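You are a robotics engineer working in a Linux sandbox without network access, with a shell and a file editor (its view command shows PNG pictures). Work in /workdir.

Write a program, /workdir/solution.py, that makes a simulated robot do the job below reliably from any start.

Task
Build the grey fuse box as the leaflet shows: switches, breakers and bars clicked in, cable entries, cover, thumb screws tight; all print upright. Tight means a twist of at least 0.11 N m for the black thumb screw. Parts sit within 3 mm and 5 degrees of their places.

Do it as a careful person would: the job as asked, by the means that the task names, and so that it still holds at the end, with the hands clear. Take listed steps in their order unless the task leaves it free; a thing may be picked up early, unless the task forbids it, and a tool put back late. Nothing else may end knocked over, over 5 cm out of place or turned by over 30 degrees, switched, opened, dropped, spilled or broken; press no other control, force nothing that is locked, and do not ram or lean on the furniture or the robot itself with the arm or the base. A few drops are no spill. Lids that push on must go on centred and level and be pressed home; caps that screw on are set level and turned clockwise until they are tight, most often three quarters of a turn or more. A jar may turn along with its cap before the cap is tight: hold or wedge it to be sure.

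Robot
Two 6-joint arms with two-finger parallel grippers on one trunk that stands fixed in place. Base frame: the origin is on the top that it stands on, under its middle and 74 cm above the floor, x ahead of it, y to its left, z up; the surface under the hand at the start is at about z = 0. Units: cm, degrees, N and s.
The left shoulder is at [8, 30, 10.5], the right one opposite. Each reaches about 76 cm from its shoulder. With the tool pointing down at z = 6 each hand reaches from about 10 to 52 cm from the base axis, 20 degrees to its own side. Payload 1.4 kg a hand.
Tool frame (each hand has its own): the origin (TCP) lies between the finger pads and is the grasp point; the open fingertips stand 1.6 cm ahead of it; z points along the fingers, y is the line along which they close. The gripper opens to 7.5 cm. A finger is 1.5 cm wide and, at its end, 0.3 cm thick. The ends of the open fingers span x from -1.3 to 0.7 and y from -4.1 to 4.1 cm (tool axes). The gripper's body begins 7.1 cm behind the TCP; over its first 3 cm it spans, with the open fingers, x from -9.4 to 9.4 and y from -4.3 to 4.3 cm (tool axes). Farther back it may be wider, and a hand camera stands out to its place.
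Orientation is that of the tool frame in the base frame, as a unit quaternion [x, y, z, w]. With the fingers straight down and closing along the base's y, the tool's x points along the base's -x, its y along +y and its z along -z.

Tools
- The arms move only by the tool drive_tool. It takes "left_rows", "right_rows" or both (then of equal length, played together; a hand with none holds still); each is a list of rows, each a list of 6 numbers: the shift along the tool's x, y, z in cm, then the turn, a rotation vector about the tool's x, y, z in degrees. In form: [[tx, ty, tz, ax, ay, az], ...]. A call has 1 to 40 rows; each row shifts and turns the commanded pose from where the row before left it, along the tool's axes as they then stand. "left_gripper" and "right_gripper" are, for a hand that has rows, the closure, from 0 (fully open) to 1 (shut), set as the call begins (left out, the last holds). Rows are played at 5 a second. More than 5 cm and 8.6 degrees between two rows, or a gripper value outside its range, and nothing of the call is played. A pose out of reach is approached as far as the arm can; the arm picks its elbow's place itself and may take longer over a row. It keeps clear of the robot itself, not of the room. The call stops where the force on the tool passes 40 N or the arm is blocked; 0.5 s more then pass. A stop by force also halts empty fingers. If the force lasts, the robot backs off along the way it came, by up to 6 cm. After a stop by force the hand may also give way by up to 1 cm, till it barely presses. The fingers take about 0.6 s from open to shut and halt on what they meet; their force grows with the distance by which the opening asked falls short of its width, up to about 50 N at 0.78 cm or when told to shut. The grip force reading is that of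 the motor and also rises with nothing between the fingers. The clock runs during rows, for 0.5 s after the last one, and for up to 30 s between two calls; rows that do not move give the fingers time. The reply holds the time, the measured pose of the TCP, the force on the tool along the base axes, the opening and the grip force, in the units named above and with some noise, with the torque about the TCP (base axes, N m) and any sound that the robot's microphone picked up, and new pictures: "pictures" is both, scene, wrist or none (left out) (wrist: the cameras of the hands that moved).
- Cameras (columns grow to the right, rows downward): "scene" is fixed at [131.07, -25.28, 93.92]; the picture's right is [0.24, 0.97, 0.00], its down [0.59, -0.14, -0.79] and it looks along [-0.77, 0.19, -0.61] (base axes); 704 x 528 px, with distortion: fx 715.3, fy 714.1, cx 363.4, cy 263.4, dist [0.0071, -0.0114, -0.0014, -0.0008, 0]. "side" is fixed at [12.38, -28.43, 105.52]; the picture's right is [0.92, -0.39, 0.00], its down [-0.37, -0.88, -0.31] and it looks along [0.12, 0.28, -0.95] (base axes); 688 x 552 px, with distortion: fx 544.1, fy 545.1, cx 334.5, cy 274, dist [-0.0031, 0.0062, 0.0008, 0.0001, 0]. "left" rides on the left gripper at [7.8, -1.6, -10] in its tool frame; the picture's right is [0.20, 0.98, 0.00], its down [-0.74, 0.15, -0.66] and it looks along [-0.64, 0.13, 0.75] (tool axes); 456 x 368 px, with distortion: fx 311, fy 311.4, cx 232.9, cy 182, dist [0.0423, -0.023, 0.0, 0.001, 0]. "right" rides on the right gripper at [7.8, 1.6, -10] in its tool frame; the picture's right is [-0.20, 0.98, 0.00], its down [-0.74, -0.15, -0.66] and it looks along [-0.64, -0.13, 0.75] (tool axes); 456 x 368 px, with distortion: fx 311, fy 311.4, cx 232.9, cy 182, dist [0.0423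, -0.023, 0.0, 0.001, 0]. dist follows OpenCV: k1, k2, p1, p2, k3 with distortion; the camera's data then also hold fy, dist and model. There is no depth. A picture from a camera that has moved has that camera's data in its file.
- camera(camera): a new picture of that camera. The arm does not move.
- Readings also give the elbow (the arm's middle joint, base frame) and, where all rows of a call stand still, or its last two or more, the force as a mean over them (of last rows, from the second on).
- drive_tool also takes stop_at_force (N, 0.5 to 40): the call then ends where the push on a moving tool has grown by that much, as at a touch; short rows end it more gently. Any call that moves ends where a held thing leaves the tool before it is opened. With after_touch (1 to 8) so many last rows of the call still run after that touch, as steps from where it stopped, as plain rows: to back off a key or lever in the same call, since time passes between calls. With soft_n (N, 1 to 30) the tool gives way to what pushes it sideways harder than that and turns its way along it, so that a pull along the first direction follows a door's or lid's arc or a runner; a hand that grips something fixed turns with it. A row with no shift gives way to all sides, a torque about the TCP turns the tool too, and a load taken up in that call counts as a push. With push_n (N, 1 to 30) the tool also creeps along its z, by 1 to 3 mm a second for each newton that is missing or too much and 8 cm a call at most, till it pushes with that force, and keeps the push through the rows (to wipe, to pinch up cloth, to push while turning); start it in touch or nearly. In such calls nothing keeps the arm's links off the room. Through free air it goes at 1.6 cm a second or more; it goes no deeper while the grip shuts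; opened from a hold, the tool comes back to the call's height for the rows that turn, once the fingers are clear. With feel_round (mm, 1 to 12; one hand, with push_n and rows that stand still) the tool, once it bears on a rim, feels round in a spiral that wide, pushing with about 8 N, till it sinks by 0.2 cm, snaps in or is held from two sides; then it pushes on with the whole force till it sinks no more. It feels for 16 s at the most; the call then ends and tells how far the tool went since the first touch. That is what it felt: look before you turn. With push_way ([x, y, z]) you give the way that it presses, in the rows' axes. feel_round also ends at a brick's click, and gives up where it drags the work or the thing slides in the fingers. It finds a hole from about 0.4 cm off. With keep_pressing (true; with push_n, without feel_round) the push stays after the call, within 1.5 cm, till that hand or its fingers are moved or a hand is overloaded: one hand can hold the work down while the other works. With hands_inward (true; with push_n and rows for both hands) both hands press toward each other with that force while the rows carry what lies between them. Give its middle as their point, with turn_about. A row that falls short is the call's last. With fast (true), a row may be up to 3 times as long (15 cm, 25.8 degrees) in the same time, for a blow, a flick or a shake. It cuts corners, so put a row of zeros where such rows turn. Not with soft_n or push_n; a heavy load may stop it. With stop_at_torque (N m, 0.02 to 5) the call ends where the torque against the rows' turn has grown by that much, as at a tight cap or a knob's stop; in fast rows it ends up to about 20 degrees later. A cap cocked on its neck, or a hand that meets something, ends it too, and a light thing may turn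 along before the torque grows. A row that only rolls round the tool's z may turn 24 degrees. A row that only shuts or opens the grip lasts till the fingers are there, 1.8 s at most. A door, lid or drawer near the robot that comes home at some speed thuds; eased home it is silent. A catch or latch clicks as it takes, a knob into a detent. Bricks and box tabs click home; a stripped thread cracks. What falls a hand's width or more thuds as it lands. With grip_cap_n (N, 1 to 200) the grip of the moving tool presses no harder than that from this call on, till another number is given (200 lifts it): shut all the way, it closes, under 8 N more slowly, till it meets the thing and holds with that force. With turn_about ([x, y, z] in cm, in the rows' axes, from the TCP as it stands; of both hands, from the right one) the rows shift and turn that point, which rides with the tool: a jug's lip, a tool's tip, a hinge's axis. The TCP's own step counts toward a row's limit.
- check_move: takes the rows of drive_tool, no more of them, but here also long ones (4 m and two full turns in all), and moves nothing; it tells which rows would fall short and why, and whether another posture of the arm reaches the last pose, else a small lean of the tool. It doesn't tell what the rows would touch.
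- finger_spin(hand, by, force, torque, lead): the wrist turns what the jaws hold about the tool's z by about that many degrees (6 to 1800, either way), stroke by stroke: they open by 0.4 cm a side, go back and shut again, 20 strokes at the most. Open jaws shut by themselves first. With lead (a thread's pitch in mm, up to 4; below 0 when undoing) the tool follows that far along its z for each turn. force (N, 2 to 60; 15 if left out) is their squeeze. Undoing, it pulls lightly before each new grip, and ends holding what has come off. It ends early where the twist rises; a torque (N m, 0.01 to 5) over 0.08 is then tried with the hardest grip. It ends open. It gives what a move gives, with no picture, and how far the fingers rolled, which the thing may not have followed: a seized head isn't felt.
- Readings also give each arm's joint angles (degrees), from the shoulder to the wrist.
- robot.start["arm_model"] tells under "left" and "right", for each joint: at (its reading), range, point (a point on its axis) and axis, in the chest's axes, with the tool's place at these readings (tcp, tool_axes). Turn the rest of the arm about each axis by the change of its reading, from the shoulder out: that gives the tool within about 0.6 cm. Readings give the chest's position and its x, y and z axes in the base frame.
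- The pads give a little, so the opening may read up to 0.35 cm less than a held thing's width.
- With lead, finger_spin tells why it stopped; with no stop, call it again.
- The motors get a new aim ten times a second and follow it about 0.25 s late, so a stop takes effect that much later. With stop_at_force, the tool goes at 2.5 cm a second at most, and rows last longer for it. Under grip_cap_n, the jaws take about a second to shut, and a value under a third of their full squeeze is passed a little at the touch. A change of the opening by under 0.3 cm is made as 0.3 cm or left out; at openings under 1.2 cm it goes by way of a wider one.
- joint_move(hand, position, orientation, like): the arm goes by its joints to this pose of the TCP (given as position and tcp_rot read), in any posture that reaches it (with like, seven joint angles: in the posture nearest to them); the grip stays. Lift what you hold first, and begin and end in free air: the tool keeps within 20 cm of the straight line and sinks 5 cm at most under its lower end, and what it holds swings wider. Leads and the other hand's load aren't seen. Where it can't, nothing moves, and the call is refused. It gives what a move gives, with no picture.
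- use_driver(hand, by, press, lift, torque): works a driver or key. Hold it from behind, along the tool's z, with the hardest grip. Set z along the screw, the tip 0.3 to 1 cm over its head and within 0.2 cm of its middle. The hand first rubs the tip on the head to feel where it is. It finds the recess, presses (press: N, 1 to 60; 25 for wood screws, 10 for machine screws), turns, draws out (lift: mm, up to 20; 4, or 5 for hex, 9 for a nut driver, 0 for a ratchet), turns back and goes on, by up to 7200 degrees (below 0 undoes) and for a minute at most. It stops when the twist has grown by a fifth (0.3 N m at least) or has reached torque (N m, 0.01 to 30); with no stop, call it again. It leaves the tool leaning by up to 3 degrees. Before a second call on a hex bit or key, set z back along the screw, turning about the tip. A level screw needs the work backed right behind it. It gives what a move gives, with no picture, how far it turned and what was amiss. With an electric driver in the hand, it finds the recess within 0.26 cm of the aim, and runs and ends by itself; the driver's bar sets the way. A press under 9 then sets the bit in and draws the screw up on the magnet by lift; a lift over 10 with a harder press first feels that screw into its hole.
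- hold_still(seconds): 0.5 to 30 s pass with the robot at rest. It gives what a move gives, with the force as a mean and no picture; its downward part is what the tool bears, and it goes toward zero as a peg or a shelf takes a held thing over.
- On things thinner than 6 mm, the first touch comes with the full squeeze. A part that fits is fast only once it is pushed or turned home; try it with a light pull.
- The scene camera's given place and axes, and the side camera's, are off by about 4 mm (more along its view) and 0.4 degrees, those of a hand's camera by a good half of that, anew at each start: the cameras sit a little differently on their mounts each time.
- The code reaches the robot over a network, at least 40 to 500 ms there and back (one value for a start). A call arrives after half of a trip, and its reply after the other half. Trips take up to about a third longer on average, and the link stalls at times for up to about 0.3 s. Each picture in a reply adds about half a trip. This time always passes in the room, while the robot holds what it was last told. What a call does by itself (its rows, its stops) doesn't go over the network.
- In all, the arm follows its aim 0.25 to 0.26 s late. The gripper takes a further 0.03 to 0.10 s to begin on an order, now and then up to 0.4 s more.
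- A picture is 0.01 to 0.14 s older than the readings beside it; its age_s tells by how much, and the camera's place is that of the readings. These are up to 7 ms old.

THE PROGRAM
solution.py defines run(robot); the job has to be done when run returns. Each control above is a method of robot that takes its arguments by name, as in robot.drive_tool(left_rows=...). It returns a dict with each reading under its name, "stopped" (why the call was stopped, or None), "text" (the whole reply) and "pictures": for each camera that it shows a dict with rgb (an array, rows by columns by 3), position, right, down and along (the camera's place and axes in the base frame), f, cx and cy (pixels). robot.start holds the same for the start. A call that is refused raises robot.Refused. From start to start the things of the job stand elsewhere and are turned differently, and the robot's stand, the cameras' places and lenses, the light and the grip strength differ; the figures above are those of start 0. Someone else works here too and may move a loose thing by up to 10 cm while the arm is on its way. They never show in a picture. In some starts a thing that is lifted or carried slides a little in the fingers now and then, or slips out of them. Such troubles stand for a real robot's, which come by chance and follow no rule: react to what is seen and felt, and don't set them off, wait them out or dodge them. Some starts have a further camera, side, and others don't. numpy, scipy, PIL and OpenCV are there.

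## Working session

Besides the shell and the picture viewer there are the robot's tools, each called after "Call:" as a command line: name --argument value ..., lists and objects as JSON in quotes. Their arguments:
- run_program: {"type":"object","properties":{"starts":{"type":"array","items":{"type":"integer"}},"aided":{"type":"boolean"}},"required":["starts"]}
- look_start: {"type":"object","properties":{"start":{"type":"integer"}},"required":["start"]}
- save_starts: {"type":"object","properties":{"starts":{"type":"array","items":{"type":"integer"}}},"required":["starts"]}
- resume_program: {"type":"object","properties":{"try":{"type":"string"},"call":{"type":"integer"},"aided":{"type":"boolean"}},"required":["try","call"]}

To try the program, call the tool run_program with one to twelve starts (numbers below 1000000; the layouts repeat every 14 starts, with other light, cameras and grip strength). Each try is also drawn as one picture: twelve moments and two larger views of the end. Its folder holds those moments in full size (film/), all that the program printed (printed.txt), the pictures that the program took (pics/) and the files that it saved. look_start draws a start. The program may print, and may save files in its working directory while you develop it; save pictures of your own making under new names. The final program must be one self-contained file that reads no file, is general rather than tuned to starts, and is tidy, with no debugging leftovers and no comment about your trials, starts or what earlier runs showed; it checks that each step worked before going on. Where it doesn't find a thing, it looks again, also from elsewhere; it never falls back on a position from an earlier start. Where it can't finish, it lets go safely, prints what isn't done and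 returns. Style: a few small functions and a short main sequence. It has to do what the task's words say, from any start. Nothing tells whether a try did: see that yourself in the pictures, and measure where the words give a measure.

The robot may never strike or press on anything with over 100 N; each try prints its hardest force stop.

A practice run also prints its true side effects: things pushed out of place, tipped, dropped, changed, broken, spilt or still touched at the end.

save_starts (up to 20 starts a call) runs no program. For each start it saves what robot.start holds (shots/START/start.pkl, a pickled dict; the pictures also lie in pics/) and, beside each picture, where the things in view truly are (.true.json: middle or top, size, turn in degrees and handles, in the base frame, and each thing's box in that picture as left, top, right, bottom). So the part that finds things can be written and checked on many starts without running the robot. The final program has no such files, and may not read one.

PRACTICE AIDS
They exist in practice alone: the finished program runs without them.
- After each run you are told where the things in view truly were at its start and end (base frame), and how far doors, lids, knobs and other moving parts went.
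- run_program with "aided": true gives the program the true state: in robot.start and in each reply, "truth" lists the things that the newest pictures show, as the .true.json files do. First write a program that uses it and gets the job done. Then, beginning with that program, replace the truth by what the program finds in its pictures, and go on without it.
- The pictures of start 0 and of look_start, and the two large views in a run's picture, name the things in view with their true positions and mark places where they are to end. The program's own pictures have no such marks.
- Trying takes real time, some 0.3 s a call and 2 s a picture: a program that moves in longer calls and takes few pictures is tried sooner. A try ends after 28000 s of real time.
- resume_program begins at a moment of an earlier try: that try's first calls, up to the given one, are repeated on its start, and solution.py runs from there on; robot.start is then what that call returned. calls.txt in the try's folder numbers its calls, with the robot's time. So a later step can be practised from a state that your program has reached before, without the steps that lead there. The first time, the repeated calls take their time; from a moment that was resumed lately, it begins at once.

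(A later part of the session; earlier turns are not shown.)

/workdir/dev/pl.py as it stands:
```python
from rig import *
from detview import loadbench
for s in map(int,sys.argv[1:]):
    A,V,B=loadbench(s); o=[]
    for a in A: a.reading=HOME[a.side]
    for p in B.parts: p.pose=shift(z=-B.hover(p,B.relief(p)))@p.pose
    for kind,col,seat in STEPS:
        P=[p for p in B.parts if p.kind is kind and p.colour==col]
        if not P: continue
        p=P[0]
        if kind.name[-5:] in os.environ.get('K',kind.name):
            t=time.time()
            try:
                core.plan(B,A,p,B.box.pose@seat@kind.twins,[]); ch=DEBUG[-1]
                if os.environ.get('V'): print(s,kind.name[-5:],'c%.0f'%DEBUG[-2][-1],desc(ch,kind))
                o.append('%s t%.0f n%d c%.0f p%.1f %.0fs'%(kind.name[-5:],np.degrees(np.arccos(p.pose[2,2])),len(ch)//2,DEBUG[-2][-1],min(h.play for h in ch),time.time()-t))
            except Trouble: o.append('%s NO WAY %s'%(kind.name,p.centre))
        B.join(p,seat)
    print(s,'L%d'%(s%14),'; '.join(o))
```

```bash
cd /workdir; cat src/i_job.py src/j_main.py; cat dev/exp6.py
```

```text
# ---------------------------------------------------------------- looking about

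UNKNOWN = Shape([(block(8, 58, -46, 48, 0, 9.3), GREY), (prism(1, -34, 20, [(50, 0), (64, 27), (80, 27), (80, 0)]), GREY)], 5)
SURVEY = {"left": [(30, 36), (46, 36), (48, 20), (30, 20), (36, 3), (47, 4), (26, 2), (14, 14), (12, 0)],
          "right": [(16, -35), (30, -30), (44, -26), (52, -10), (34, 0), (24, -8), (20, -22), (12, -10)]}


class Scout:
    """Both arms and what they know of the bench."""
    bench = None

    def __init__(self, robot):
        self.arms = [Arm(robot, side) for side in SHOULDER]
        self.active, self.mishaps = self.arms[0], (Trouble, robot.Refused)

    def survey(self, relief, scatter=0):
        """Views of the whole bench, and more of its middle from different sides."""
        views = []
        for arm in self.arms:
            for spot in SURVEY[arm.side]:
                views.append(self.look_at(arm, np.r_[spot + np.random.uniform(-scatter, scatter, 2), 2], 31, relief))
            for count in range(3):
                views.append(self.look_at(arm, np.array([36, 1, 2]), 28, relief, views[len(views) - count:]))
        return views

    def explore(self):
        """Finds the box, calibrates the arms on it and finds the parts."""
        relief = Relief([(UNKNOWN, pose()), (STAND, pose())])
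        for arm in self.arms:
            arm.play(forward(arm.shoulder, sweep(arm, arm.q, raised(arm, arm.q, 6))))
            arm.travel(HOME[arm.side], relief)
        for scatter in range(4):
            try:
                views = self.survey(relief, scatter)
                self.bench = Bench(calibrate(self.arms, views), views)
                return self.bench.search(views)
            except self.mishaps as trouble:
                print("Looking again:", trouble)
                for arm in self.arms:
                    arm.adjust(np.zeros(9))
        raise Trouble("the fuse box is not to be found")

    def move(self, arm, goal, relief, **options):
        """Takes one arm to a posture, once the other is out of the way."""
        for other in self.arms:
            if other is not arm and np.abs(other.q - HOME[other.side]).max() > 12:
                other.travel(HOME[other.side], relief)
        self.active = arm
        arm.travel(goal, relief, **options)

    def look_at(self, arm, target, distance, relief, earlier=()):
        goal = next(viewpoints(arm, target, distance, relief, earlier), None)
        if goal is None:
            raise Trouble("no clear place to look from")
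        self.move(arm, goal, relief, opening=OPENING)
        return arm.look()

    def look_round(self, target, distance, count, earlier=()):
        arm = self.active if abs(target[1]) < 7 and target[0] < 45 else self.arms[int(target[1] < 0)]
        views, relief = [], self.bench.relief()
        for _ in range(count):
            views.append(self.look_at(arm, target, distance, relief, [*earlier, *views]))
        return views

    def examine(self, part):
        """Looks closely at a part from two sides, and tells whether it is there. What has gone is looked for nearby."""
        views = self.look_round(part.centre, 16 + part.kind.shape.radius, 2)
        found = self.bench.review(views, part)
        there = found.score > 0.3
        if there:
            part.pose, part.colour, part.score = found.pose, found.colour, found.score
            self.bench.parts = [other for other in self.bench.parts if other is part or overlap(other.item, part.item) < 0.3]
            part.pose = shift(z=-self.bench.hover(part, self.bench.relief(part))) @ part.pose
        gone = [other for other in self.bench.gone(views) if other is not part] + [part] * (not there)
        for other in gone:
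            views += self.look_round(other.centre, 32, 3)
            self.bench.parts.remove(other)
        if gone or any(self.bench.missing(kind) for kind in LOOSE):
            self.bench.search(views)
        return there

    def find(self, kind, colour, seat):
        """A loose part of this kind and colour, freshly seen; one that is at the seat comes first.

        If there is none, the bench is searched again, in the end also for the parts that are in doubt."""
        def rank(part):
            return 2 * (part.colour != colour) + 0.5 * part.failures - part.score - 20 * (norm(part.pose[:3, 3] - seat) < 4)

        for attempt in range(3):
            for part in sorted((part for part in self.bench.parts if part.kind is kind), key=rank):
                if part in self.bench.parts and (part.colour == colour or not self.bench.missing(kind)) and self.examine(part) and part.colour == colour:
                    return part
            if attempt or self.bench.missing(kind):
                views = self.survey(self.bench.relief(), 3)
                self.bench.parts = [part for part in self.bench.parts if not attempt or part.kind is not kind and part.score > 0.6]
                self.bench.search(views)
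        raise Trouble(f"no {kind.name} is to be found")

    def follow(self, view, part, spread=(0.5, 0.5, 0.3, 2, 2, 4), starts=None, axes=np.eye(3)):
        """Brings a part's pose up to date with a view; gives the share of its edges that show where they should."""
        best = None, -1
        for start in [part.pose] + view.likeliest(part.item, self.bench.items(part), 1.5) if starts is None else starts:
            (place,), score = fit([view], (part.item[0], start), self.bench.items(part), spread, (12, 7, 4, 3, 2), axes)
            best = (place, score) if score > best[1] + 0.04 else best
            if best[1] > 0.62:
                break
        part.pose, part.score = best
        return part.score

    def follow_box(self, view):
        old = self.bench.box.pose
        if self.follow(view, self.bench.box, (0.3, 0.3, 0.3, 0.5, 0.5, 0.7)) < 0.3:
            self.bench.box.pose = old
            raise Trouble("the fuse box is not where it was")

    def find_box(self):
        """Looks at the box from above; if it has moved, looks again and tries places far from the old one."""
        box, views = self.bench.box, []
        box.level()
        for reach, swing in ((2, 2), (11, 20), (11, 40)):
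            views += self.look_round(box.centre, 32, 1, views)
            old = box.pose
            if self.follow(views[-1], box, (1, 1, 0.3, 1, 1, 3), [old] + views[-1].likeliest(box.item, [], reach, swing)) > 0.4:
                return box.level()
            box.pose = old
        raise Trouble("the fuse box is not to be found")


# ---------------------------------------------------------------- handling parts

SLIDES = np.array([pose(turn(Y, swing), (x, 0, z + 1)) @ shift(z=-1) for x, z, swing in (
    (0, 0, 0), (0, 0.5, 0), (0.5, 0, 0), (-0.5, 0, 0), (0, 0, 12), (0, 0, -12), (0.5, 0.5, 0), (-0.5, 0.5, 0), (0, 1, 0), (0, -0.5, 0))])


class Fitter(Scout):
    """Takes parts to their seats. held is the pose of a part in the frame of the tool that holds it, gap its width there."""
    held = None

    def pick(self, part, hold):
        arm, relative = hold.arm, inv(part.pose) @ hold.tool
        self.move(arm, posture(arm, hold.tool @ shift(z=-BACK_OFF)), self.bench.relief(), opening=hold.opening)
        for back in (2.2, 0):
            view = arm.look()
            if self.follow(view, part) < 0.15 or part in self.bench.gone([view]):
                raise Trouble(f"the {part.kind.name} has moved")
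            arm.steer(part.pose @ relative @ shift(z=-back), min(0.2, 0.5 * hold.play + 0.05))
        offset = twist(inv(part.pose @ relative) @ arm.tool)
        if norm(offset[:3]) > 0.5:
            raise Trouble(f"the fingers met something beside the {part.kind.name}")
        offset *= (1, 0, 1, 0, 1, 0)
        self.held, self.gap = inv(hold.grip @ pose(turn(offset[3:]), offset[:3])), hold.width
        arm.grip(0)
        self.check_width(arm, part)
        arm.play(forward(arm.shoulder, np.array([raised(arm, arm.q, height) for height in (0.7, 1.5, 3)])))
        self.check_hold(arm, part)

    def check_width(self, arm, part):
        if not -0.55 < arm.width - self.gap < 0.25:
            raise Trouble(f"the {part.kind.name} is not rightly in the fingers")

    def check_hold(self, arm, part):
        """Looks how the part lies between the fingers, where it may have slid."""
        self.check_width(arm, part)
        view, tool, part.pose = arm.look(), arm.tool, arm.tool @ self.held
        self.follow(view, part, (0.4, 0.06, 0.4, 1, 6, 1), tool @ SLIDES @ self.held, tool[:3, :3])
        self.held = inv(tool) @ part.pose
        return view

    def bring(self, arm, part, place):
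        load = carry(self.held, part.kind.shape.points)
        self.move(arm, posture(arm, place @ inv(self.held)), self.bench.relief(part), load=load)

    def let_go(self, arm, opening):
        self.held = None
        arm.grip(opening)
        arm.play(forward(arm.shoulder, np.array([posture(arm, arm.tool @ shift(z=-back)) for back in (1, 2, 3, BACK_OFF)])))

    def park(self, part, hold):
        arm = hold.arm
        self.bring(arm, part, shift(z=2) @ hold.place)
        self.check_hold(arm, part)
        arm.steer(shift(z=-0.8) @ hold.place @ inv(self.held), give=0.8)
        part.pose = arm.tool @ self.held
        part.drop(self.bench.relief(part))
        self.let_go(arm, hold.opening)

    def recover(self, part, hold):
        """After a mishap: puts back what the hand still holds, and gets the hand clear."""
        arm = hold.arm
        try:
            if self.held is not None:
                self.check_width(arm, part)
                arm.steer(shift(z=1) @ arm.tool)
                return self.park(part, hold)
        except Trouble:
            part.pose = arm.tool @ self.held
            part.drop(self.bench.relief(part))
        self.let_go(arm, arm.width + 1 if self.held is not None and arm.width > 0.2 else arm.width)

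    def line_up(self, arm, part, seat):
        """Sees the held part and the box in one picture, and steers the part to a pose in the box's frame."""
        self.follow_box(self.check_hold(arm, part))
        return arm.steer(self.bench.box.pose @ seat @ inv(self.held), 0.1)

    def off_seat(self, place, seat):
        return twist(inv(self.bench.box.pose @ seat) @ place)

    def slip_in(self, arm, seat, side):
        """Gets a cable entry into its narrow cut-out: one corner first, sideways till it touches, then level."""
        corner = shift(1.74 * side)
        steps = [(-0.3, 3.3, 10), (-0.3, 2.3, 10), (-0.05, 2.3, 10), (0.2, 2.3, 10), (0.2, 2.1, 5), (0.15, 1.8, 1), (0.1, 1.4, 0)]
        path = [self.bench.box.pose @ seat @ shift(x * side, 0, z) @ corner @ pose(turn(Y, tilt * side)) @ inv(corner) @ inv(self.held)
                for x, z, tilt in steps]
        arm.steer(path[0], 0.1)
        arm.steer(path[1], 0.1, 0.6)
        arm.play(path[2:])

    def press_home(self, arm, part, seat):
        """Presses a part that is nearly in its seat; tells whether it clicked or, if it has no catch, went all the way."""
        for force in part.kind.forces:
            if not (part.kind.clicks and arm.snapped):
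                arm.push((arm.tool @ self.held)[:3, 3], force)
        print("   pressed", arm.snapped, self.off_seat(arm.tool @ self.held, seat))
        return arm.snapped if part.kind.clicks else self.off_seat(arm.tool @ self.held, seat)[2] < 0.4

    def insert(self, part, hold, seat):
        arm, way_in = hold.arm, np.array(part.kind.way_in)
        seat = min(seat @ part.kind.twins, key=lambda twin: np.abs(self.bench.box.pose @ twin - hold.place).max())
        self.bring(arm, part, hold.place @ pose(place=way_in + 2 * Z))
        self.line_up(arm, part, seat @ pose(place=way_in))
        for attempt, miss in enumerate(MISSES):
            aim = pose(place=miss) @ seat
            self.line_up(arm, part, aim @ shift(z=way_in[2] - 0.4))
            if part.kind is ENTRY:
                self.slip_in(arm, seat, (-1) ** attempt)
            self.line_up(arm, part, aim)
            print("   lowered", self.off_seat(arm.tool @ self.held, seat))
            if self.off_seat(arm.tool @ self.held, seat)[2] < 0.6 and self.press_home(arm, part, seat):
                part.pose = self.bench.box.pose @ seat
                return self.let_go(arm, hold.opening)
            arm.steer(shift(z=0.6) @ arm.tool)
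        arm.steer(self.bench.box.pose @ seat @ pose(place=way_in) @ inv(self.held))
        raise Trouble(f"the {part.kind.name} does not go in")

    def sits(self, part, seat):
        """Whether a part, as last seen, is in a seat."""
        off = min(self.off_seat(part.pose, seat @ part.kind.twins), key=lambda off: norm(off[3:]))
        print("   sits?", off)
        return norm(off[:3]) < 0.7 and norm(off[3:5]) < 7 and (abs(off[5]) < 7 or part.kind is SCREW)

    def advance(self, part, seat, tried):
        """Takes a part to its seat, or else to where it can be gripped better; tells whether it is now seated."""
        seats = self.bench.box.pose @ seat @ part.kind.twins
        first = hold = plan(self.bench, self.arms, part, seats, tried)
        arm = hold.arm
        try:
            self.pick(part, hold)
            hold, arm.snapped = plan(self.bench, self.arms, part, seats, tried, arm), False
            if not hold.seat:
                return self.park(part, hold)
            self.insert(part, hold, seat)
        except self.mishaps as trouble:
            print("Trouble:", trouble)
            part.failures += 1
            if hold.seat and part.kind.clicks and arm.snapped:
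                self.let_go(arm, hold.opening)
            else:
                self.recover(part, first)
        finally:
            tried.append(hold.tool)
        if not hold.seat or part.kind.clicks:
            return hold.seat and arm.snapped
        view = arm.look()
        self.follow_box(view)
        return self.follow(view, part) > 0.2 and self.sits(part, seat)

    def mount(self, kind, colour, seat):
        """Takes one part to its seat, putting it down and gripping it anew as often as need be."""
        tried = []
        for _ in range(25):
            try:
                self.find_box()
                part = self.find(kind, colour, (self.bench.box.pose @ seat)[:3, 3])
                if kind is SCREW and self.sits(part, seat) or self.advance(part, seat, tried):
                    return part
            except self.mishaps as trouble:
                print("Trouble:", trouble)
        raise Trouble(f"the {kind.name} could not be mounted")


MISSES = [(0, 0, 0), (0, 0, 0), (-0.1, 0.1, 0), (0.1, -0.1, 0), (-0.1, -0.1, 0), (0.1, 0.1, 0)]
LOOSE = (SWITCH, BREAKER, *BARS.values(), ENTRY, COVER, SCREW)
MODULES = ((SWITCH, RED, -6.3), (SWITCH, BLACK, -2.7), *((BREAKER, BLUE if slot < 3 else YELLOW, 1.8 * slot) for slot in range(5)))
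STEPS = ([(kind, colour, shift(x, 0, 0.7)) for kind, colour, x in MODULES] + [(BARS[colour], colour, shift(x, 6.7, 0.4)) for colour, x in SOCKETS.items()]
         + [(ENTRY, BLACK, shift(x, -9.35, 0.8)) for x in (-4, 4)] + [(COVER, WHITE, shift(z=3.6))] + [(SCREW, BLACK, shift(*post, 5.35)) for post in POSTS])


# ---------------------------------------------------------------- thumb screws and the whole job

STROKE_STEP, HEAD_OPENING, THREAD = 8.0, 3.8, 0.55
SNUG, TIGHT = 0.12, 0.2


def stroke(arm, relief, spot):
    """The longest clockwise turn that an arm can make about a spot with its hand upright, as rotations about that spot."""
    tools = pose(turn(Z, np.arange(0, -720, -STROKE_STEP)) @ turn(X, 180), spot)
    q = np.array([posture(arm, tool) for tool in tools])
    lean = norm(twist(inv(tools) @ forward(arm.shoulder, q))[:, 3:])
    fine = (lean < 3.1) & (slack(q - arm.offsets) > 1) & (relief.room(arm_cloud(arm, q, HEAD_OPENING)) > 0.1) & ~folds_up(arm, q)
    runs = [tools[first:first + np.argmin(np.r_[fine[first:first + 26], False]), :3, :3] for first in range(len(tools) // 2)]
    return max(runs, key=len)


class Builder(Fitter):
    def tighten(self, part, seat):
        """Turns a screw that stands in its post down, stroke by stroke with a light grip, and then tight with a firm one."""
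        def path(height=0):
            spot = carry(self.bench.box.pose @ seat, (2.95 + height) * Z)
            return forward(arm.shoulder, np.array([posture(arm, tool) for tool in pose(turns, spot)]))

        relief = self.bench.relief(part)
        turns, arm = max(((stroke(arm, relief, carry(self.bench.box.pose @ seat, 2.95 * Z)), arm) for arm in self.arms), key=lambda pair: len(pair[0]))
        print("   strokes of", len(turns), arm.side)
        self.move(arm, joints(arm.shoulder, path(4)[0]), self.bench.relief(), opening=HEAD_OPENING)
        turned = 0
        for count in range(60):
            if count % 2 == 0:
                self.follow_box(arm.look())
            if count == 0:
                arm.steer(path(2)[0])
            way = path()
            arm.steer(way[0])
            arm.grip(0, grip_cap_n=10)
            if not 2.0 < arm.width < 2.7:
                raise Trouble("the screw's head is not between the fingers")
            stopped = arm.play(way[1:], stop_at_torque=SNUG)["stopped"]
            done = np.abs(way[:, :3, :3] - arm.tool[:3, :3]).max((1, 2)).argmin()
            turned += done * STROKE_STEP
            print("   stroke", count, turned, arm.reply[arm.side + "_torque"], stopped)
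            if stopped and self.stall(arm, way, done):
                break
            arm.grip(HEAD_OPENING)
            arm.play(way[done::-1])
        arm.grip(HEAD_OPENING, grip_cap_n=200)
        self.let_go(arm, HEAD_OPENING)

    def build(self, kind, colour, seat):
        part = self.mount(kind, colour, seat)
        if kind is SCREW:
            self.tighten(part, seat)
            seat = seat @ shift(z=-THREAD)
        self.bench.join(part, seat)

    def rest(self):
        for arm in self.arms:
            with contextlib.suppress(*self.mishaps):
                arm.travel(HOME[arm.side], self.bench.relief())


def run(robot):
    builder, left = Builder(robot), list(STEPS)
    try:
        builder.explore()
        while left:
            builder.build(*left[0])
            del left[0]
    except builder.mishaps as trouble:
        print(f"Gave up: {trouble}. Not done: {', '.join(kind.name for kind, *_ in left)}.")
    if builder.bench:
        builder.rest()
from rig import *
def tr(arm,part,tag):
    G.F.check_hold(arm,part); t=[t for t in G.truth if 'screw' in t['name']]; t=min(t,key=lambda t:norm(part.centre-t['centre']))
    print('   X',tag,'est',G.F.off_seat(arm.tool@G.F.held,G.seat)[:3],'true',np.array(t['centre'])-G.post,'t',t['tilt'],'toolz %.2f'%arm.tool[2,3],'F',arm.force)
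def feel(arm,n,mm):
    z=arm.tool[2,3]; r=arm.play([],rest=3,push_n=n,feel_round=mm,push_way=(-arm.tool[2,:3]).tolist()); print('   X feel',n,mm,'sank %.2f'%(z-arm.tool[2,3]),sounds(r))
_insert=Fitter.insert
def insert(F,part,hold,seat):
    if part.kind is not SCREW: return _insert(F,part,hold,seat)
    arm=hold.arm; seat=min(seat @ part.kind.twins, key=lambda twin: np.abs(F.bench.box.pose @ twin - hold.place).max()); G.seat=seat
    b=[t for t in G.truth0 if 'grey fuse' in t['name']][0]; G.post=carry(pose(turn(Z,b['yaw']),(*b['centre'][:2],1.2))@seat,1.55*Z)
    F.bring(arm,part,hold.place@shift(z=4)); F.line_up(arm,part,seat@shift(z=2))
    print('   X grip tilt %.0f'%np.degrees(np.arccos(-arm.tool[2,2])),[ (t['centre'],t['yaw']) for t in G.truth if 'fuse box' in t['name'] and 'kit' not in t['name'] and 'leaf' not in t['name']])
    for k,miss in enumerate([(0,0),(.25,0),(0,-.25),(-.25,0),(0,.25),(.3,.3),(0,0)]):
        aim=shift(*miss)@seat
        F.line_up(arm,part,aim@shift(z=1.7)); F.line_up(arm,part,aim@shift(z=1.4)); tr(arm,part,'above %s'%(miss,))
        r=arm.line(shift(z=-2)@arm.tool,step=0.25,stop_at_force=5); tr(arm,part,'touch '+str(bool(r['stopped'])))
        feel(arm,(6,10)[G.s%2],4); tr(arm,part,'felt')
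        if part.centre[2]-F.bench.box.pose[2,3]-1.55>5.35+0.25: feel(arm,(6,10)[G.s%2],2); tr(arm,part,'felt2')
        arm.line(shift(z=-0.3)@arm.tool,step=0.25,stop_at_force=2); tr(arm,part,'eased')
        if k<6: arm.steer(shift(z=1.5)@arm.tool)
    part.pose=F.bench.box.pose@seat; F.let_go(arm,hold.opening)
def stall(F,arm,way,done):
    def back():
        arm.grip(3.8); d=np.abs(way[:,:3,:3]-arm.tool[:3,:3]).max((1,2)).argmin(); arm.play(way[d::-1]); arm.steer(way[0])
    for T in (0.25,0.25,0.35):
        back(); F.follow(arm.look(),F.bench.box,(0.3,0.3,0.3,0.5,0.5,0.7)); arm.grip(0,grip_cap_n=200)
        a0=arm.tool; r=arm.play(np.concatenate([between(a,b,sweep=4.1) for a,b in zip(way[:9],way[1:10])]),stop_at_torque=T)
        print('   STALL stop',T,'went %.1f'%angles(a0[:3,:3].T@arm.tool[:3,:3])[2],'tq',arm.reply[arm.side+'_torque'],r['stopped'],sounds(r)[-60:])
    return True
def run(robot):
    G.truth0=robot.start['truth']; robot=begin(robot); Builder.stall=stall; Fitter.insert=insert; G.s=int(os.getcwd().split('start')[-1])
    F=Builder(robot); F.explore(); G.F=F
    for i in (0,6,11,12,13):
        try: F.build(*STEPS[i]); print('DONE',STEPS[i][0].name,'%.0fs'%G.last['time_s'])
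        except Exception: traceback.print_exc(limit=-3,file=sys.stdout); break
    F.rest()
```

```bash
cd /workdir; cat dev/rig.py; cat dev/sm.py dev/lg.sh; cat dev/zoom.py; cat solution.py; ls runs | tail -20; df -h . | tail -1; nproc; free -g
```

```text
"""dev harness: logging robot proxy, checkpoints, snapshots"""
from data import *
import core,sys,os,re,traceback
K={k.name:k for k in NAME.values()}
G=NS(n=0,last=None,F=None,truth=[],verbose=2,quiet=0,pic=0)
def sounds(r):
    t=' '.join(l for l in r['text'].split('\n') if not re.match(r'time_s|left_|right_|chest|(left|right) joints allow|stops so far',l))
    return re.sub(r' \((left|right) hand\): the force on the tool changed by as much as was asked.*?(?=heard|$)',' (touch) ',t)[:420]
_search=Bench.search
def search(self,views):
    n=len(self.parts); _search(self,views); print(' search of %d views:'%len(views),'; '.join('%s %.2f %s t%.0f'%(pname(p),p.score,p.centre.round(1),np.degrees(np.arccos(p.pose[2,2].clip(-1,1)))) for p in self.parts[n:]),'| missing',[k.name for k in LOOSE if self.missing(k)])
class Proxy:
    def __init__(s,robot): s.r=robot; s.start=robot.start; s.Refused=robot.Refused
    def __getattr__(s,name):
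        f=getattr(s.r,name)
        def call(**k):
            r=f(**k); G.n+=1
            if r.get('truth'): G.truth=r['truth']
            if name=='check_move' and 'every row' not in r['text'] and os.environ.get('CHK'): print('   check',r['text'][:110])
            if name=='finger_spin': print('   spin',k,r['text'].replace('\n',' ; ')[:1500])
            if name not in('camera','check_move'):
                G.last=r; G.lastn=G.n
                side='right' if 'right_rows' in k or k.get('hand')=='right' else 'left'
                snd=sounds(r)
                if G.verbose>1 or snd or r['stopped']:
                    o={a:b for a,b in k.items() if not a.endswith('_rows')}; rows=np.array(k.get(side+'_rows',np.zeros((0,6))))
                    print('   #%d %.0fs %s%d'%(G.n,r['time_s'],side[0],len(rows)),rows.sum(0)[:3],o or '','at',np.array(r[side+'_position']),'F',np.array(r[side+'_ft_force']),'w',r[side+'_gripper_width'],snd)
            return r
        return call
def state(F):
    B=F.bench
    return dict(arms=[{k:v for k,v in a.__dict__.items() if k not in('robot','reply')} for a in F.arms],box=B.box.pose,parts=[(p.kind.name,p.colour,p.pose,p.score) for p in B.parts],mounted=[(p.kind.name,p.colour,p.seat) for p in B.mounted],
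      rest={k:v for k,v in F.__dict__.items() if k not in('arms','bench','active','mishaps')},ground=getattr(B,'origin',B.box.pose),dir=G.dir)
def checkpoint(F,tag=''):
    if not os.path.exists('around.npz'): np.savez_compressed('around.npz',s=F.bench.surroundings.astype(np.float32),g=F.bench.ground.height)
    pickle.dump(state(F),open('ck%04d.pkl'%G.lastn,'wb')); print('== ck',G.lastn,tag)
def fill(B,D):
    B.box=Part(BOX,GREY,D['box']); B.parts=[]; B.mounted=[]
    for k,c,seat in D.get('mounted',[]): B.parts.append(p:=Part(K[k],c,D['box']@seat)); B.join(p,seat)
    for k,c,T,sc,*_ in D['parts']: B.parts.append(Part(K[k],c,T,sc))
    return B
def bench_of(v): return fill(Bench.__new__(Bench),v.D.state)
_join=Bench.join
def join(self,part,seat): part.seat=seat; _join(self,part,seat)
Bench.join=join
def restore(robot,d,n):
    D=pickle.load(open(f'{d}/ck{n:04d}.pkl','rb')); F=Fitter.__new__(Fitter); F.__dict__.update(D['rest']); F.arms=[]
    for a in D['arms']:
        A=Arm.__new__(Arm); A.snapped=False; A.__dict__.update(a); A.robot=robot; F.arms.append(A)
        if robot: A.take(robot.start)
    B=F.bench=Bench.__new__(Bench); Z_=np.load(d+'/around.npz'); B.surroundings=Z_['s']; B.ground=Relief([],Z_['g']); B.box=Part(BOX,GREY,D['box']); B.parts=[]
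    fill(B,D)
    G.n=G.lastn=n; G.F=F; F.active=F.arms[0]; F.mishaps=(Trouble,)
    return F
def look(self):
    r=self.robot.camera(camera=self.side); pic=dict(r['pictures'][self.side]); v=View(pic,self); v.n=G.n; self.snapped|='snap' in r['text']
    if 'heard' in r['text']: print('   camera heard',sounds(r))
    pic['rgb']=cv2.imencode('.jpg',pic['rgb'][...,::-1],[cv2.IMWRITE_JPEG_QUALITY,97,cv2.IMWRITE_JPEG_SAMPLING_FACTOR,cv2.IMWRITE_JPEG_SAMPLING_FACTOR_444])[1]
    pickle.dump(dict(side=self.side,reading=self.reading,width=self.width,mount=self.mount,offsets=self.offsets,shoulder=self.shoulder,pic=pic,truth=r.get('truth'),
        state=state(G.F) if G.F else None),open('v%04d.pkl'%G.n,'wb'))
    return v
def loadview(d,n):
    D=NS(**pickle.load(open(f'{d}/v{n:04d}.pkl','rb'))); a=Stub(); a.__dict__.update({k:getattr(D,k) for k in('side','reading','width','mount','offsets','shoulder')})
    D.pic['rgb']=cv2.imdecode(D.pic['rgb'],1)[...,::-1]; v=View(D.pic,a); v.n=n; v.D=D; return v
def desc(ch,kind): return ' | '.join('%s w%.1f (%.0f,%.0f t%.0f) T%.0f%s p%.1f'%(m.arm.side[0],m.width,*carry(m.place,kind.shape.centre)[:2],np.degrees(np.arccos(m.place[2,2].clip(-1,1))),np.degrees(np.arccos(-m.tool[2,2].clip(-1,1))),' SK%d'%m.skew if m.skew else '',m.play) for m in ch)
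def pname(p): return CN.get(p.colour,'')+' '+p.kind.name
def truth_of(p):
    T=[t for t in G.truth if kind_of(t) is K[p.kind.name]]
    if not T: return ''
    t=min(T,key=lambda t:norm(p.centre-t['centre'])); return 'TRUE %s %s y%d t%d'%(t['name'][:9],t['centre'],t['yaw'],t['tilt'])
_follow=Scout.follow
def follow(self,view,part,*a,**k):
    old=part.pose; c=part.centre; sc=_follow(self,view,part,*a,**k)
    if not G.quiet: note(view,part,old,sc)
    return sc
def note(view,part,old,sc):
    print('  v%d fit %s %.2f at'%(view.n,pname(part),sc),part.centre,'moved',part.centre-carry(old,part.kind.shape.centre),angles(part.pose[:3,:3]@old[:3,:3].T).round(1),truth_of(part))
    pickle.dump((part.kind.name,part.colour,old,part.pose,sc),open('fits%04d.pkl'%view.n,'ab'))
_check=Fitter.check_hold
def check_hold(self,arm,part):
    old=arm.tool@self.held; G.quiet=1
    try: v=_check(self,arm,part)
    finally: G.quiet=0
    note(v,part,old,part.score); return v
_plan=core.plan
def plan(B,arms,part,*a):
    h=_plan(B,arms,part,*a); print(' plan',pname(part),'c%.0f'%DEBUG[-2][-1],desc(DEBUG[-1],part.kind)); return h
_examine=Scout.examine
def examine(self,part):
    if G.last: checkpoint(self,pname(part))
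    c=part.centre; r=_examine(self,part); print(' examined v%d'%G.n,pname(part),'%.2f'%part.score,part.centre,'moved',part.centre-c,'t%.0f'%np.degrees(np.arccos(part.pose[2,2].clip(-1,1))),truth_of(part)); return r
def begin(robot):
    Bench.search=search; core.plan=plan; Fitter.check_hold=check_hold; Scout.examine=examine
    sys.stdout=open('log.txt','w',buffering=1); G.dir=os.getcwd()
    Arm.look=look; Scout.follow=follow
    return Proxy(robot)
import sys,glob,re,collections
for d in sorted(glob.glob('/workdir/runs/'+sys.argv[1]+'*')):
    L=open(d+'/log.txt').read().split('\n'); s=int(d.split('start')[-1]); done=[l for l in L if l.startswith('DONE')]
    tr=[(i+1,l[9:]) for i,l in enumerate(L) if l.startswith('Trouble: ')]; C=collections.OrderedDict()
    for i,t in tr: C.setdefault(t,[]).append(i)
    ex=[i for i,l in enumerate(L) if l.startswith('Traceback')]
    print(s,'L%d'%(s%14),'done',len(done),done[-1].split()[-1] if done else '','picks',sum('plan ' in l for l in L)//2,'|','; '.join('%s %s'%(t[:44],v[:4]) for t,v in C.items()))
    for i in ex:
        j=next(j for j in range(i+1,len(L)) if not L[j].startswith(' ')); print('    EXC line',j+1,L[j][:110])
#!/bin/bash
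# lg.sh run_start pattern [from] [n]
grep -nE "$2" /workdir/runs/${1/_/_start}/log.txt | sed -E 's/(chest|left_|right_)[a-z_ ]+:[^;]*; //g; s/black //g; s/thumb //g; s/cable //g; s/ +/ /g; s/\[ /[/g; s/core\.//' | cut -c1-${W:-150} | tail -n +${3:-1} | head -${4:-40}
"""zoom.py run:n[:kindsuffix] ... crops round the last fitted part (or the nearest part of that kind), raw and drawn"""
from show import *
ims=[]; R=int(os.environ.get('R',70))
for a in sys.argv[1:]:
    run,n,*k=a.split(':'); d=glob.glob('/workdir/runs/'+run.replace('_','_start'))[0]; v=loadview(d,int(n)); v.rgb=255*(v.rgb/255)**float(os.environ.get('G',.6)); B=bench_of(v)
    f=[x for x in fits(d,int(n)) if x[0]!='box']
    if k: p=min([p for p in B.parts if p.kind.name.endswith(k[0])],key=lambda p:norm(v.pixels(p.centre)-(228,110))); it=p.item
    else: it=(K[f[-1][0]].shapes[f[-1][1]],f[-1][3])
    c=v.pixels(carry(it[1],it[0].centre)); sc=160/R
    for items in ([],[it])[:1+(not os.environ.get('RAW'))]:
        im=draw(v,items,[v.hand],sc); im=cv2.getRectSubPix(im,(320,320),tuple(map(float,(c+.5)*sc))); cv2.putText(im,a,(3,14),0,.45,(0,255,255),1); ims.append(im)
mont(ims,'/workdir/v/m.png',4,1)
import sys
sys.path.insert(0,'/workdir/dev')
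def run(robot):
    import exp6; exp6.run(robot)
020_start308
020_start309
020_start310
020_start311
020_start312
020_start313
021_start328
021_start329
021_start330
021_start331
021_start332
021_start333
022_start337
022_start338
022_start343
022_start344
022_start345
022_start346
022_start347
022_start348
/dev/vda        252G  4.3G   77G   6% /
2
               total        used        free      shared  buff/cache   available
Mem:               3           0           3           0           0           3
Swap:              0           0           0
```

View /workdir/start0/pics/000_side.png

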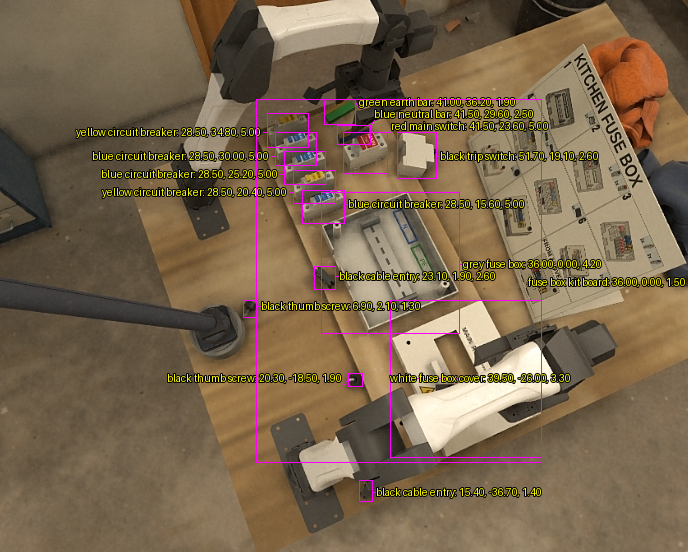

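```bash
cd /workdir; for s in 344 345 347; do echo == $s; W=170 dev/lg.sh 022_$s "STALL|DONE|strokes of|stroke .*(torque|twist)|Trouble" 1 40; done
```

```text
== 344
51:Trouble: a part slipped from the fingers
104:DONE switch 237s
179:DONE breaker 331s
233:DONE cover 401s
506: strokes of 26 left
570: stroke 7 1416.0 [-0.03, -0.19, -0.1] stopped in row 5 (left hand): the torque grew by the amount asked; the commanded pose is now the measured one
578: STALL stop 0.25 went 6.4 tq [0.23, 0.28, -0.06] stopped in row 4 (left hand): the torque grew by the amount asked; the commanded pose is now the measured one the amo
585: STALL stop 0.25 went 6.9 tq [0.04, 0.25, -0.03] stopped in row 4 (left hand): the torque grew by the amount asked; the commanded pose is now the measured one the amo
593: STALL stop 0.35 went 7.3 tq [0.36, 0.38, -0.09] stopped in row 5 (left hand): the torque grew by the amount asked; the commanded pose is now the measured one the amo
597:DONE screw 1060s
934:Trouble: no way to take the screw to its place
1162: strokes of 26 right
1255: stroke 11 2320.0 [-0.02, -0.07, -0.13] stopped in row 16 (right hand): the torque grew by the amount asked; the commanded pose is now the measured one
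1262: STALL stop 0.25 went 13.0 tq [0.08, -0.06, -0.14] stopped in row 4 (right hand): the torque grew by the amount asked; the commanded pose is now the measured one the
1270: STALL stop 0.25 went 2.3 tq [0.2, -0.14, -0.19] stopped in row 3 (right hand): the torque grew by the amount asked; the commanded pose is now the measured one the a
1277: STALL stop 0.35 went 6.3 tq [0.03, 0.05, -0.17] stopped in row 3 (right hand): the torque grew by the amount asked; the commanded pose is now the measured one the a
1281:DONE screw 2253s
== 345
148:Trouble: a part slipped from the fingers
203:DONE switch 408s
252:DONE breaker 467s
304:DONE cover 535s
788: strokes of 26 left
867: stroke 10 2176.0 [-0.07, 0.05, -0.09] stopped in row 23 (left hand): the torque grew by the amount asked; the commanded pose is now the measured one
874: STALL stop 0.25 went 13.5 tq [-0.03, -0.2, -0.14] stopped in row 5 (left hand): the torque grew by the amount asked; the commanded pose is now the measured one the a
881: STALL stop 0.25 went 2.4 tq [0.01, -0.16, -0.17] stopped in row 3 (left hand): the torque grew by the amount asked; the commanded pose is now the measured one the am
888: STALL stop 0.35 went 4.1 tq [0.08, -0.14, -0.18] stopped in row 3 (left hand): the torque grew by the amount asked; the commanded pose is now the measured one the am
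892:DONE screw 1502s
906:Trouble: the hand is too near the robot's body
931:Trouble: the screw is not rightly in the fingers
1227: strokes of 6 right
1244: stroke 0 16.0 [0.09, -0.14, -0.05] stopped in row 4 (right hand): the torque grew by the amount asked; the commanded pose is now the measured one
1251: STALL stop 0.25 went 17.6 tq [-0.19, 0.22, -0.13] stopped in row 6 (right hand): the torque grew by the amount asked; the commanded pose is now the measured one the
1261: STALL stop 0.25 went 38.2 tq [-0.41, 0.93, 0.1] None 
1270: STALL stop 0.35 went 37.8 tq [-0.42, 0.64, 0.21] None 
1274:DONE screw 2090s
== 347
75:DONE switch 195s
126:DONE breaker 273s
177:DONE cover 347s
787:Trouble: the screw is not rightly in the fingers
838:Trouble: the screw has moved
859:Trouble: the hand is too near the robot's body
1190:Trouble: the hand is too near the robot's body
1218:Trouble: no way to take the screw to its place
1661:Trouble: the fuse box is not where it was
1674:Trouble: the fuse box is not where it was
1958: strokes of 15 left
1970: raise Trouble("the fuse box is not where it was")
1971:Trouble: the fuse box is not where it was
```

```bash
cd /workdir; cat dev/plall.sh dev/plk.py; cat dev/data.py | head -60
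```

```text
cd /workdir/dev; ./py pl.py 112 114 115 120 121 122 > a.txt 2>&1 & cd /workdir/dev; ./py pl.py 116 117 119 123 124 125 > b.txt 2>&1; wait; cat a.txt b.txt
"""plk.py run_start ck kindsuffix step : plan from a checkpoint"""
from rig import *
def setup(run,n):
    d='/workdir/runs/'+run.replace('_','_start'); F=restore(None,d,int(n)); Arm.may_take=lambda s,p:True
    return F
if __name__=='__main__':
    F=setup(*sys.argv[1:3]); B=F.bench; kind,col,seat=STEPS[int(sys.argv[3])]
    for p in B.parts:
        if p.kind is kind and p.colour==col:
            t=time.time()
            try: core.plan(B,F.arms,p,B.box.pose@seat@kind.twins,[]); print(p.centre,'c%.0f'%DEBUG[-2][-1],desc(DEBUG[-1],kind),'%.1fs'%(time.time()-t))
            except Trouble as e: print(p.centre,e)
    rel=B.relief(p); fr,w,poor=grips(kind)
    for s in B.box.pose@seat@kind.twins:
        for a in F.arms:
            for seating in (0,1):
                c,cost,play=holds(a,rel,s@fr,w,s[:3,:3]@kind.way_in,seating); print(a.side,seating,len(c),sorted(set(w[c])),play.max() if len(c) else 0)
from dv import *
STARTS=[112,114,115,116,117,119,120,121,122,123,124,125]
def tp(t): return pose(turn(Z,t['yaw']),np.array(t['centre'])-[0,0,t['size'][2]/2])
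class Stub:
    adjust=Arm.adjust; q=Arm.q; tool=Arm.tool
    def may_take(s,p): return True
def load(s,run='009'):
    A={};V=[]
    for f in sorted(glob.glob(f'/workdir/runs/{run}_start{s}/v*.pkl')):
        d=NS(**pickle.load(open(f,'rb')))
        if d.side not in A:
            a=A[d.side]=Stub(); a.side=d.side; a.offsets=np.zeros(6); a.mount=d.mount; a.shoulder=SHOULDER[d.side]; a.first=joints(a.shoulder,tool(SHOULDER[d.side]*[1,1,0]+[34,0,11]))
        a=A[d.side]; a.reading=d.reading; a.width=d.width
        v=View(d.pic,a); v.name=f'{s}:{f[-6:-4]}'; v.s=s; V.append(v)
    return list(A.values()),V
NAME={'grey fuse box':BOX,'white fuse box cover':COVER,'switch':SWITCH,'breaker':BREAKER,'neutral bar':BARS[BLUE],'earth bar':BARS[GREEN],'entry':ENTRY,'screw':SCREW}
def kind_of(t): return next((k for n,k in NAME.items() if t['name'].endswith(n)),None)
def truebox(s): return tp([t for t in alltruth(s) if 'grey fuse' in t['name']][0])
def match(p,s,box=None):
    T=p.pose if box is None else truebox(s)@inv(box)@p.pose; c=carry(T,p.kind.shape.centre)
    t=min([t for t in alltruth(s) if kind_of(t) is p.kind],key=lambda t:norm(c-t['centre']))
    return t,c-t['centre'],np.degrees(np.arccos(T[2,2])),np.degrees(np.arctan2(T[1,0],T[0,0]))
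CN={RED:'red',BLACK:'black',BLUE:'blue',GREEN:'green',YELLOW:'yellow',WHITE:'white'}
```

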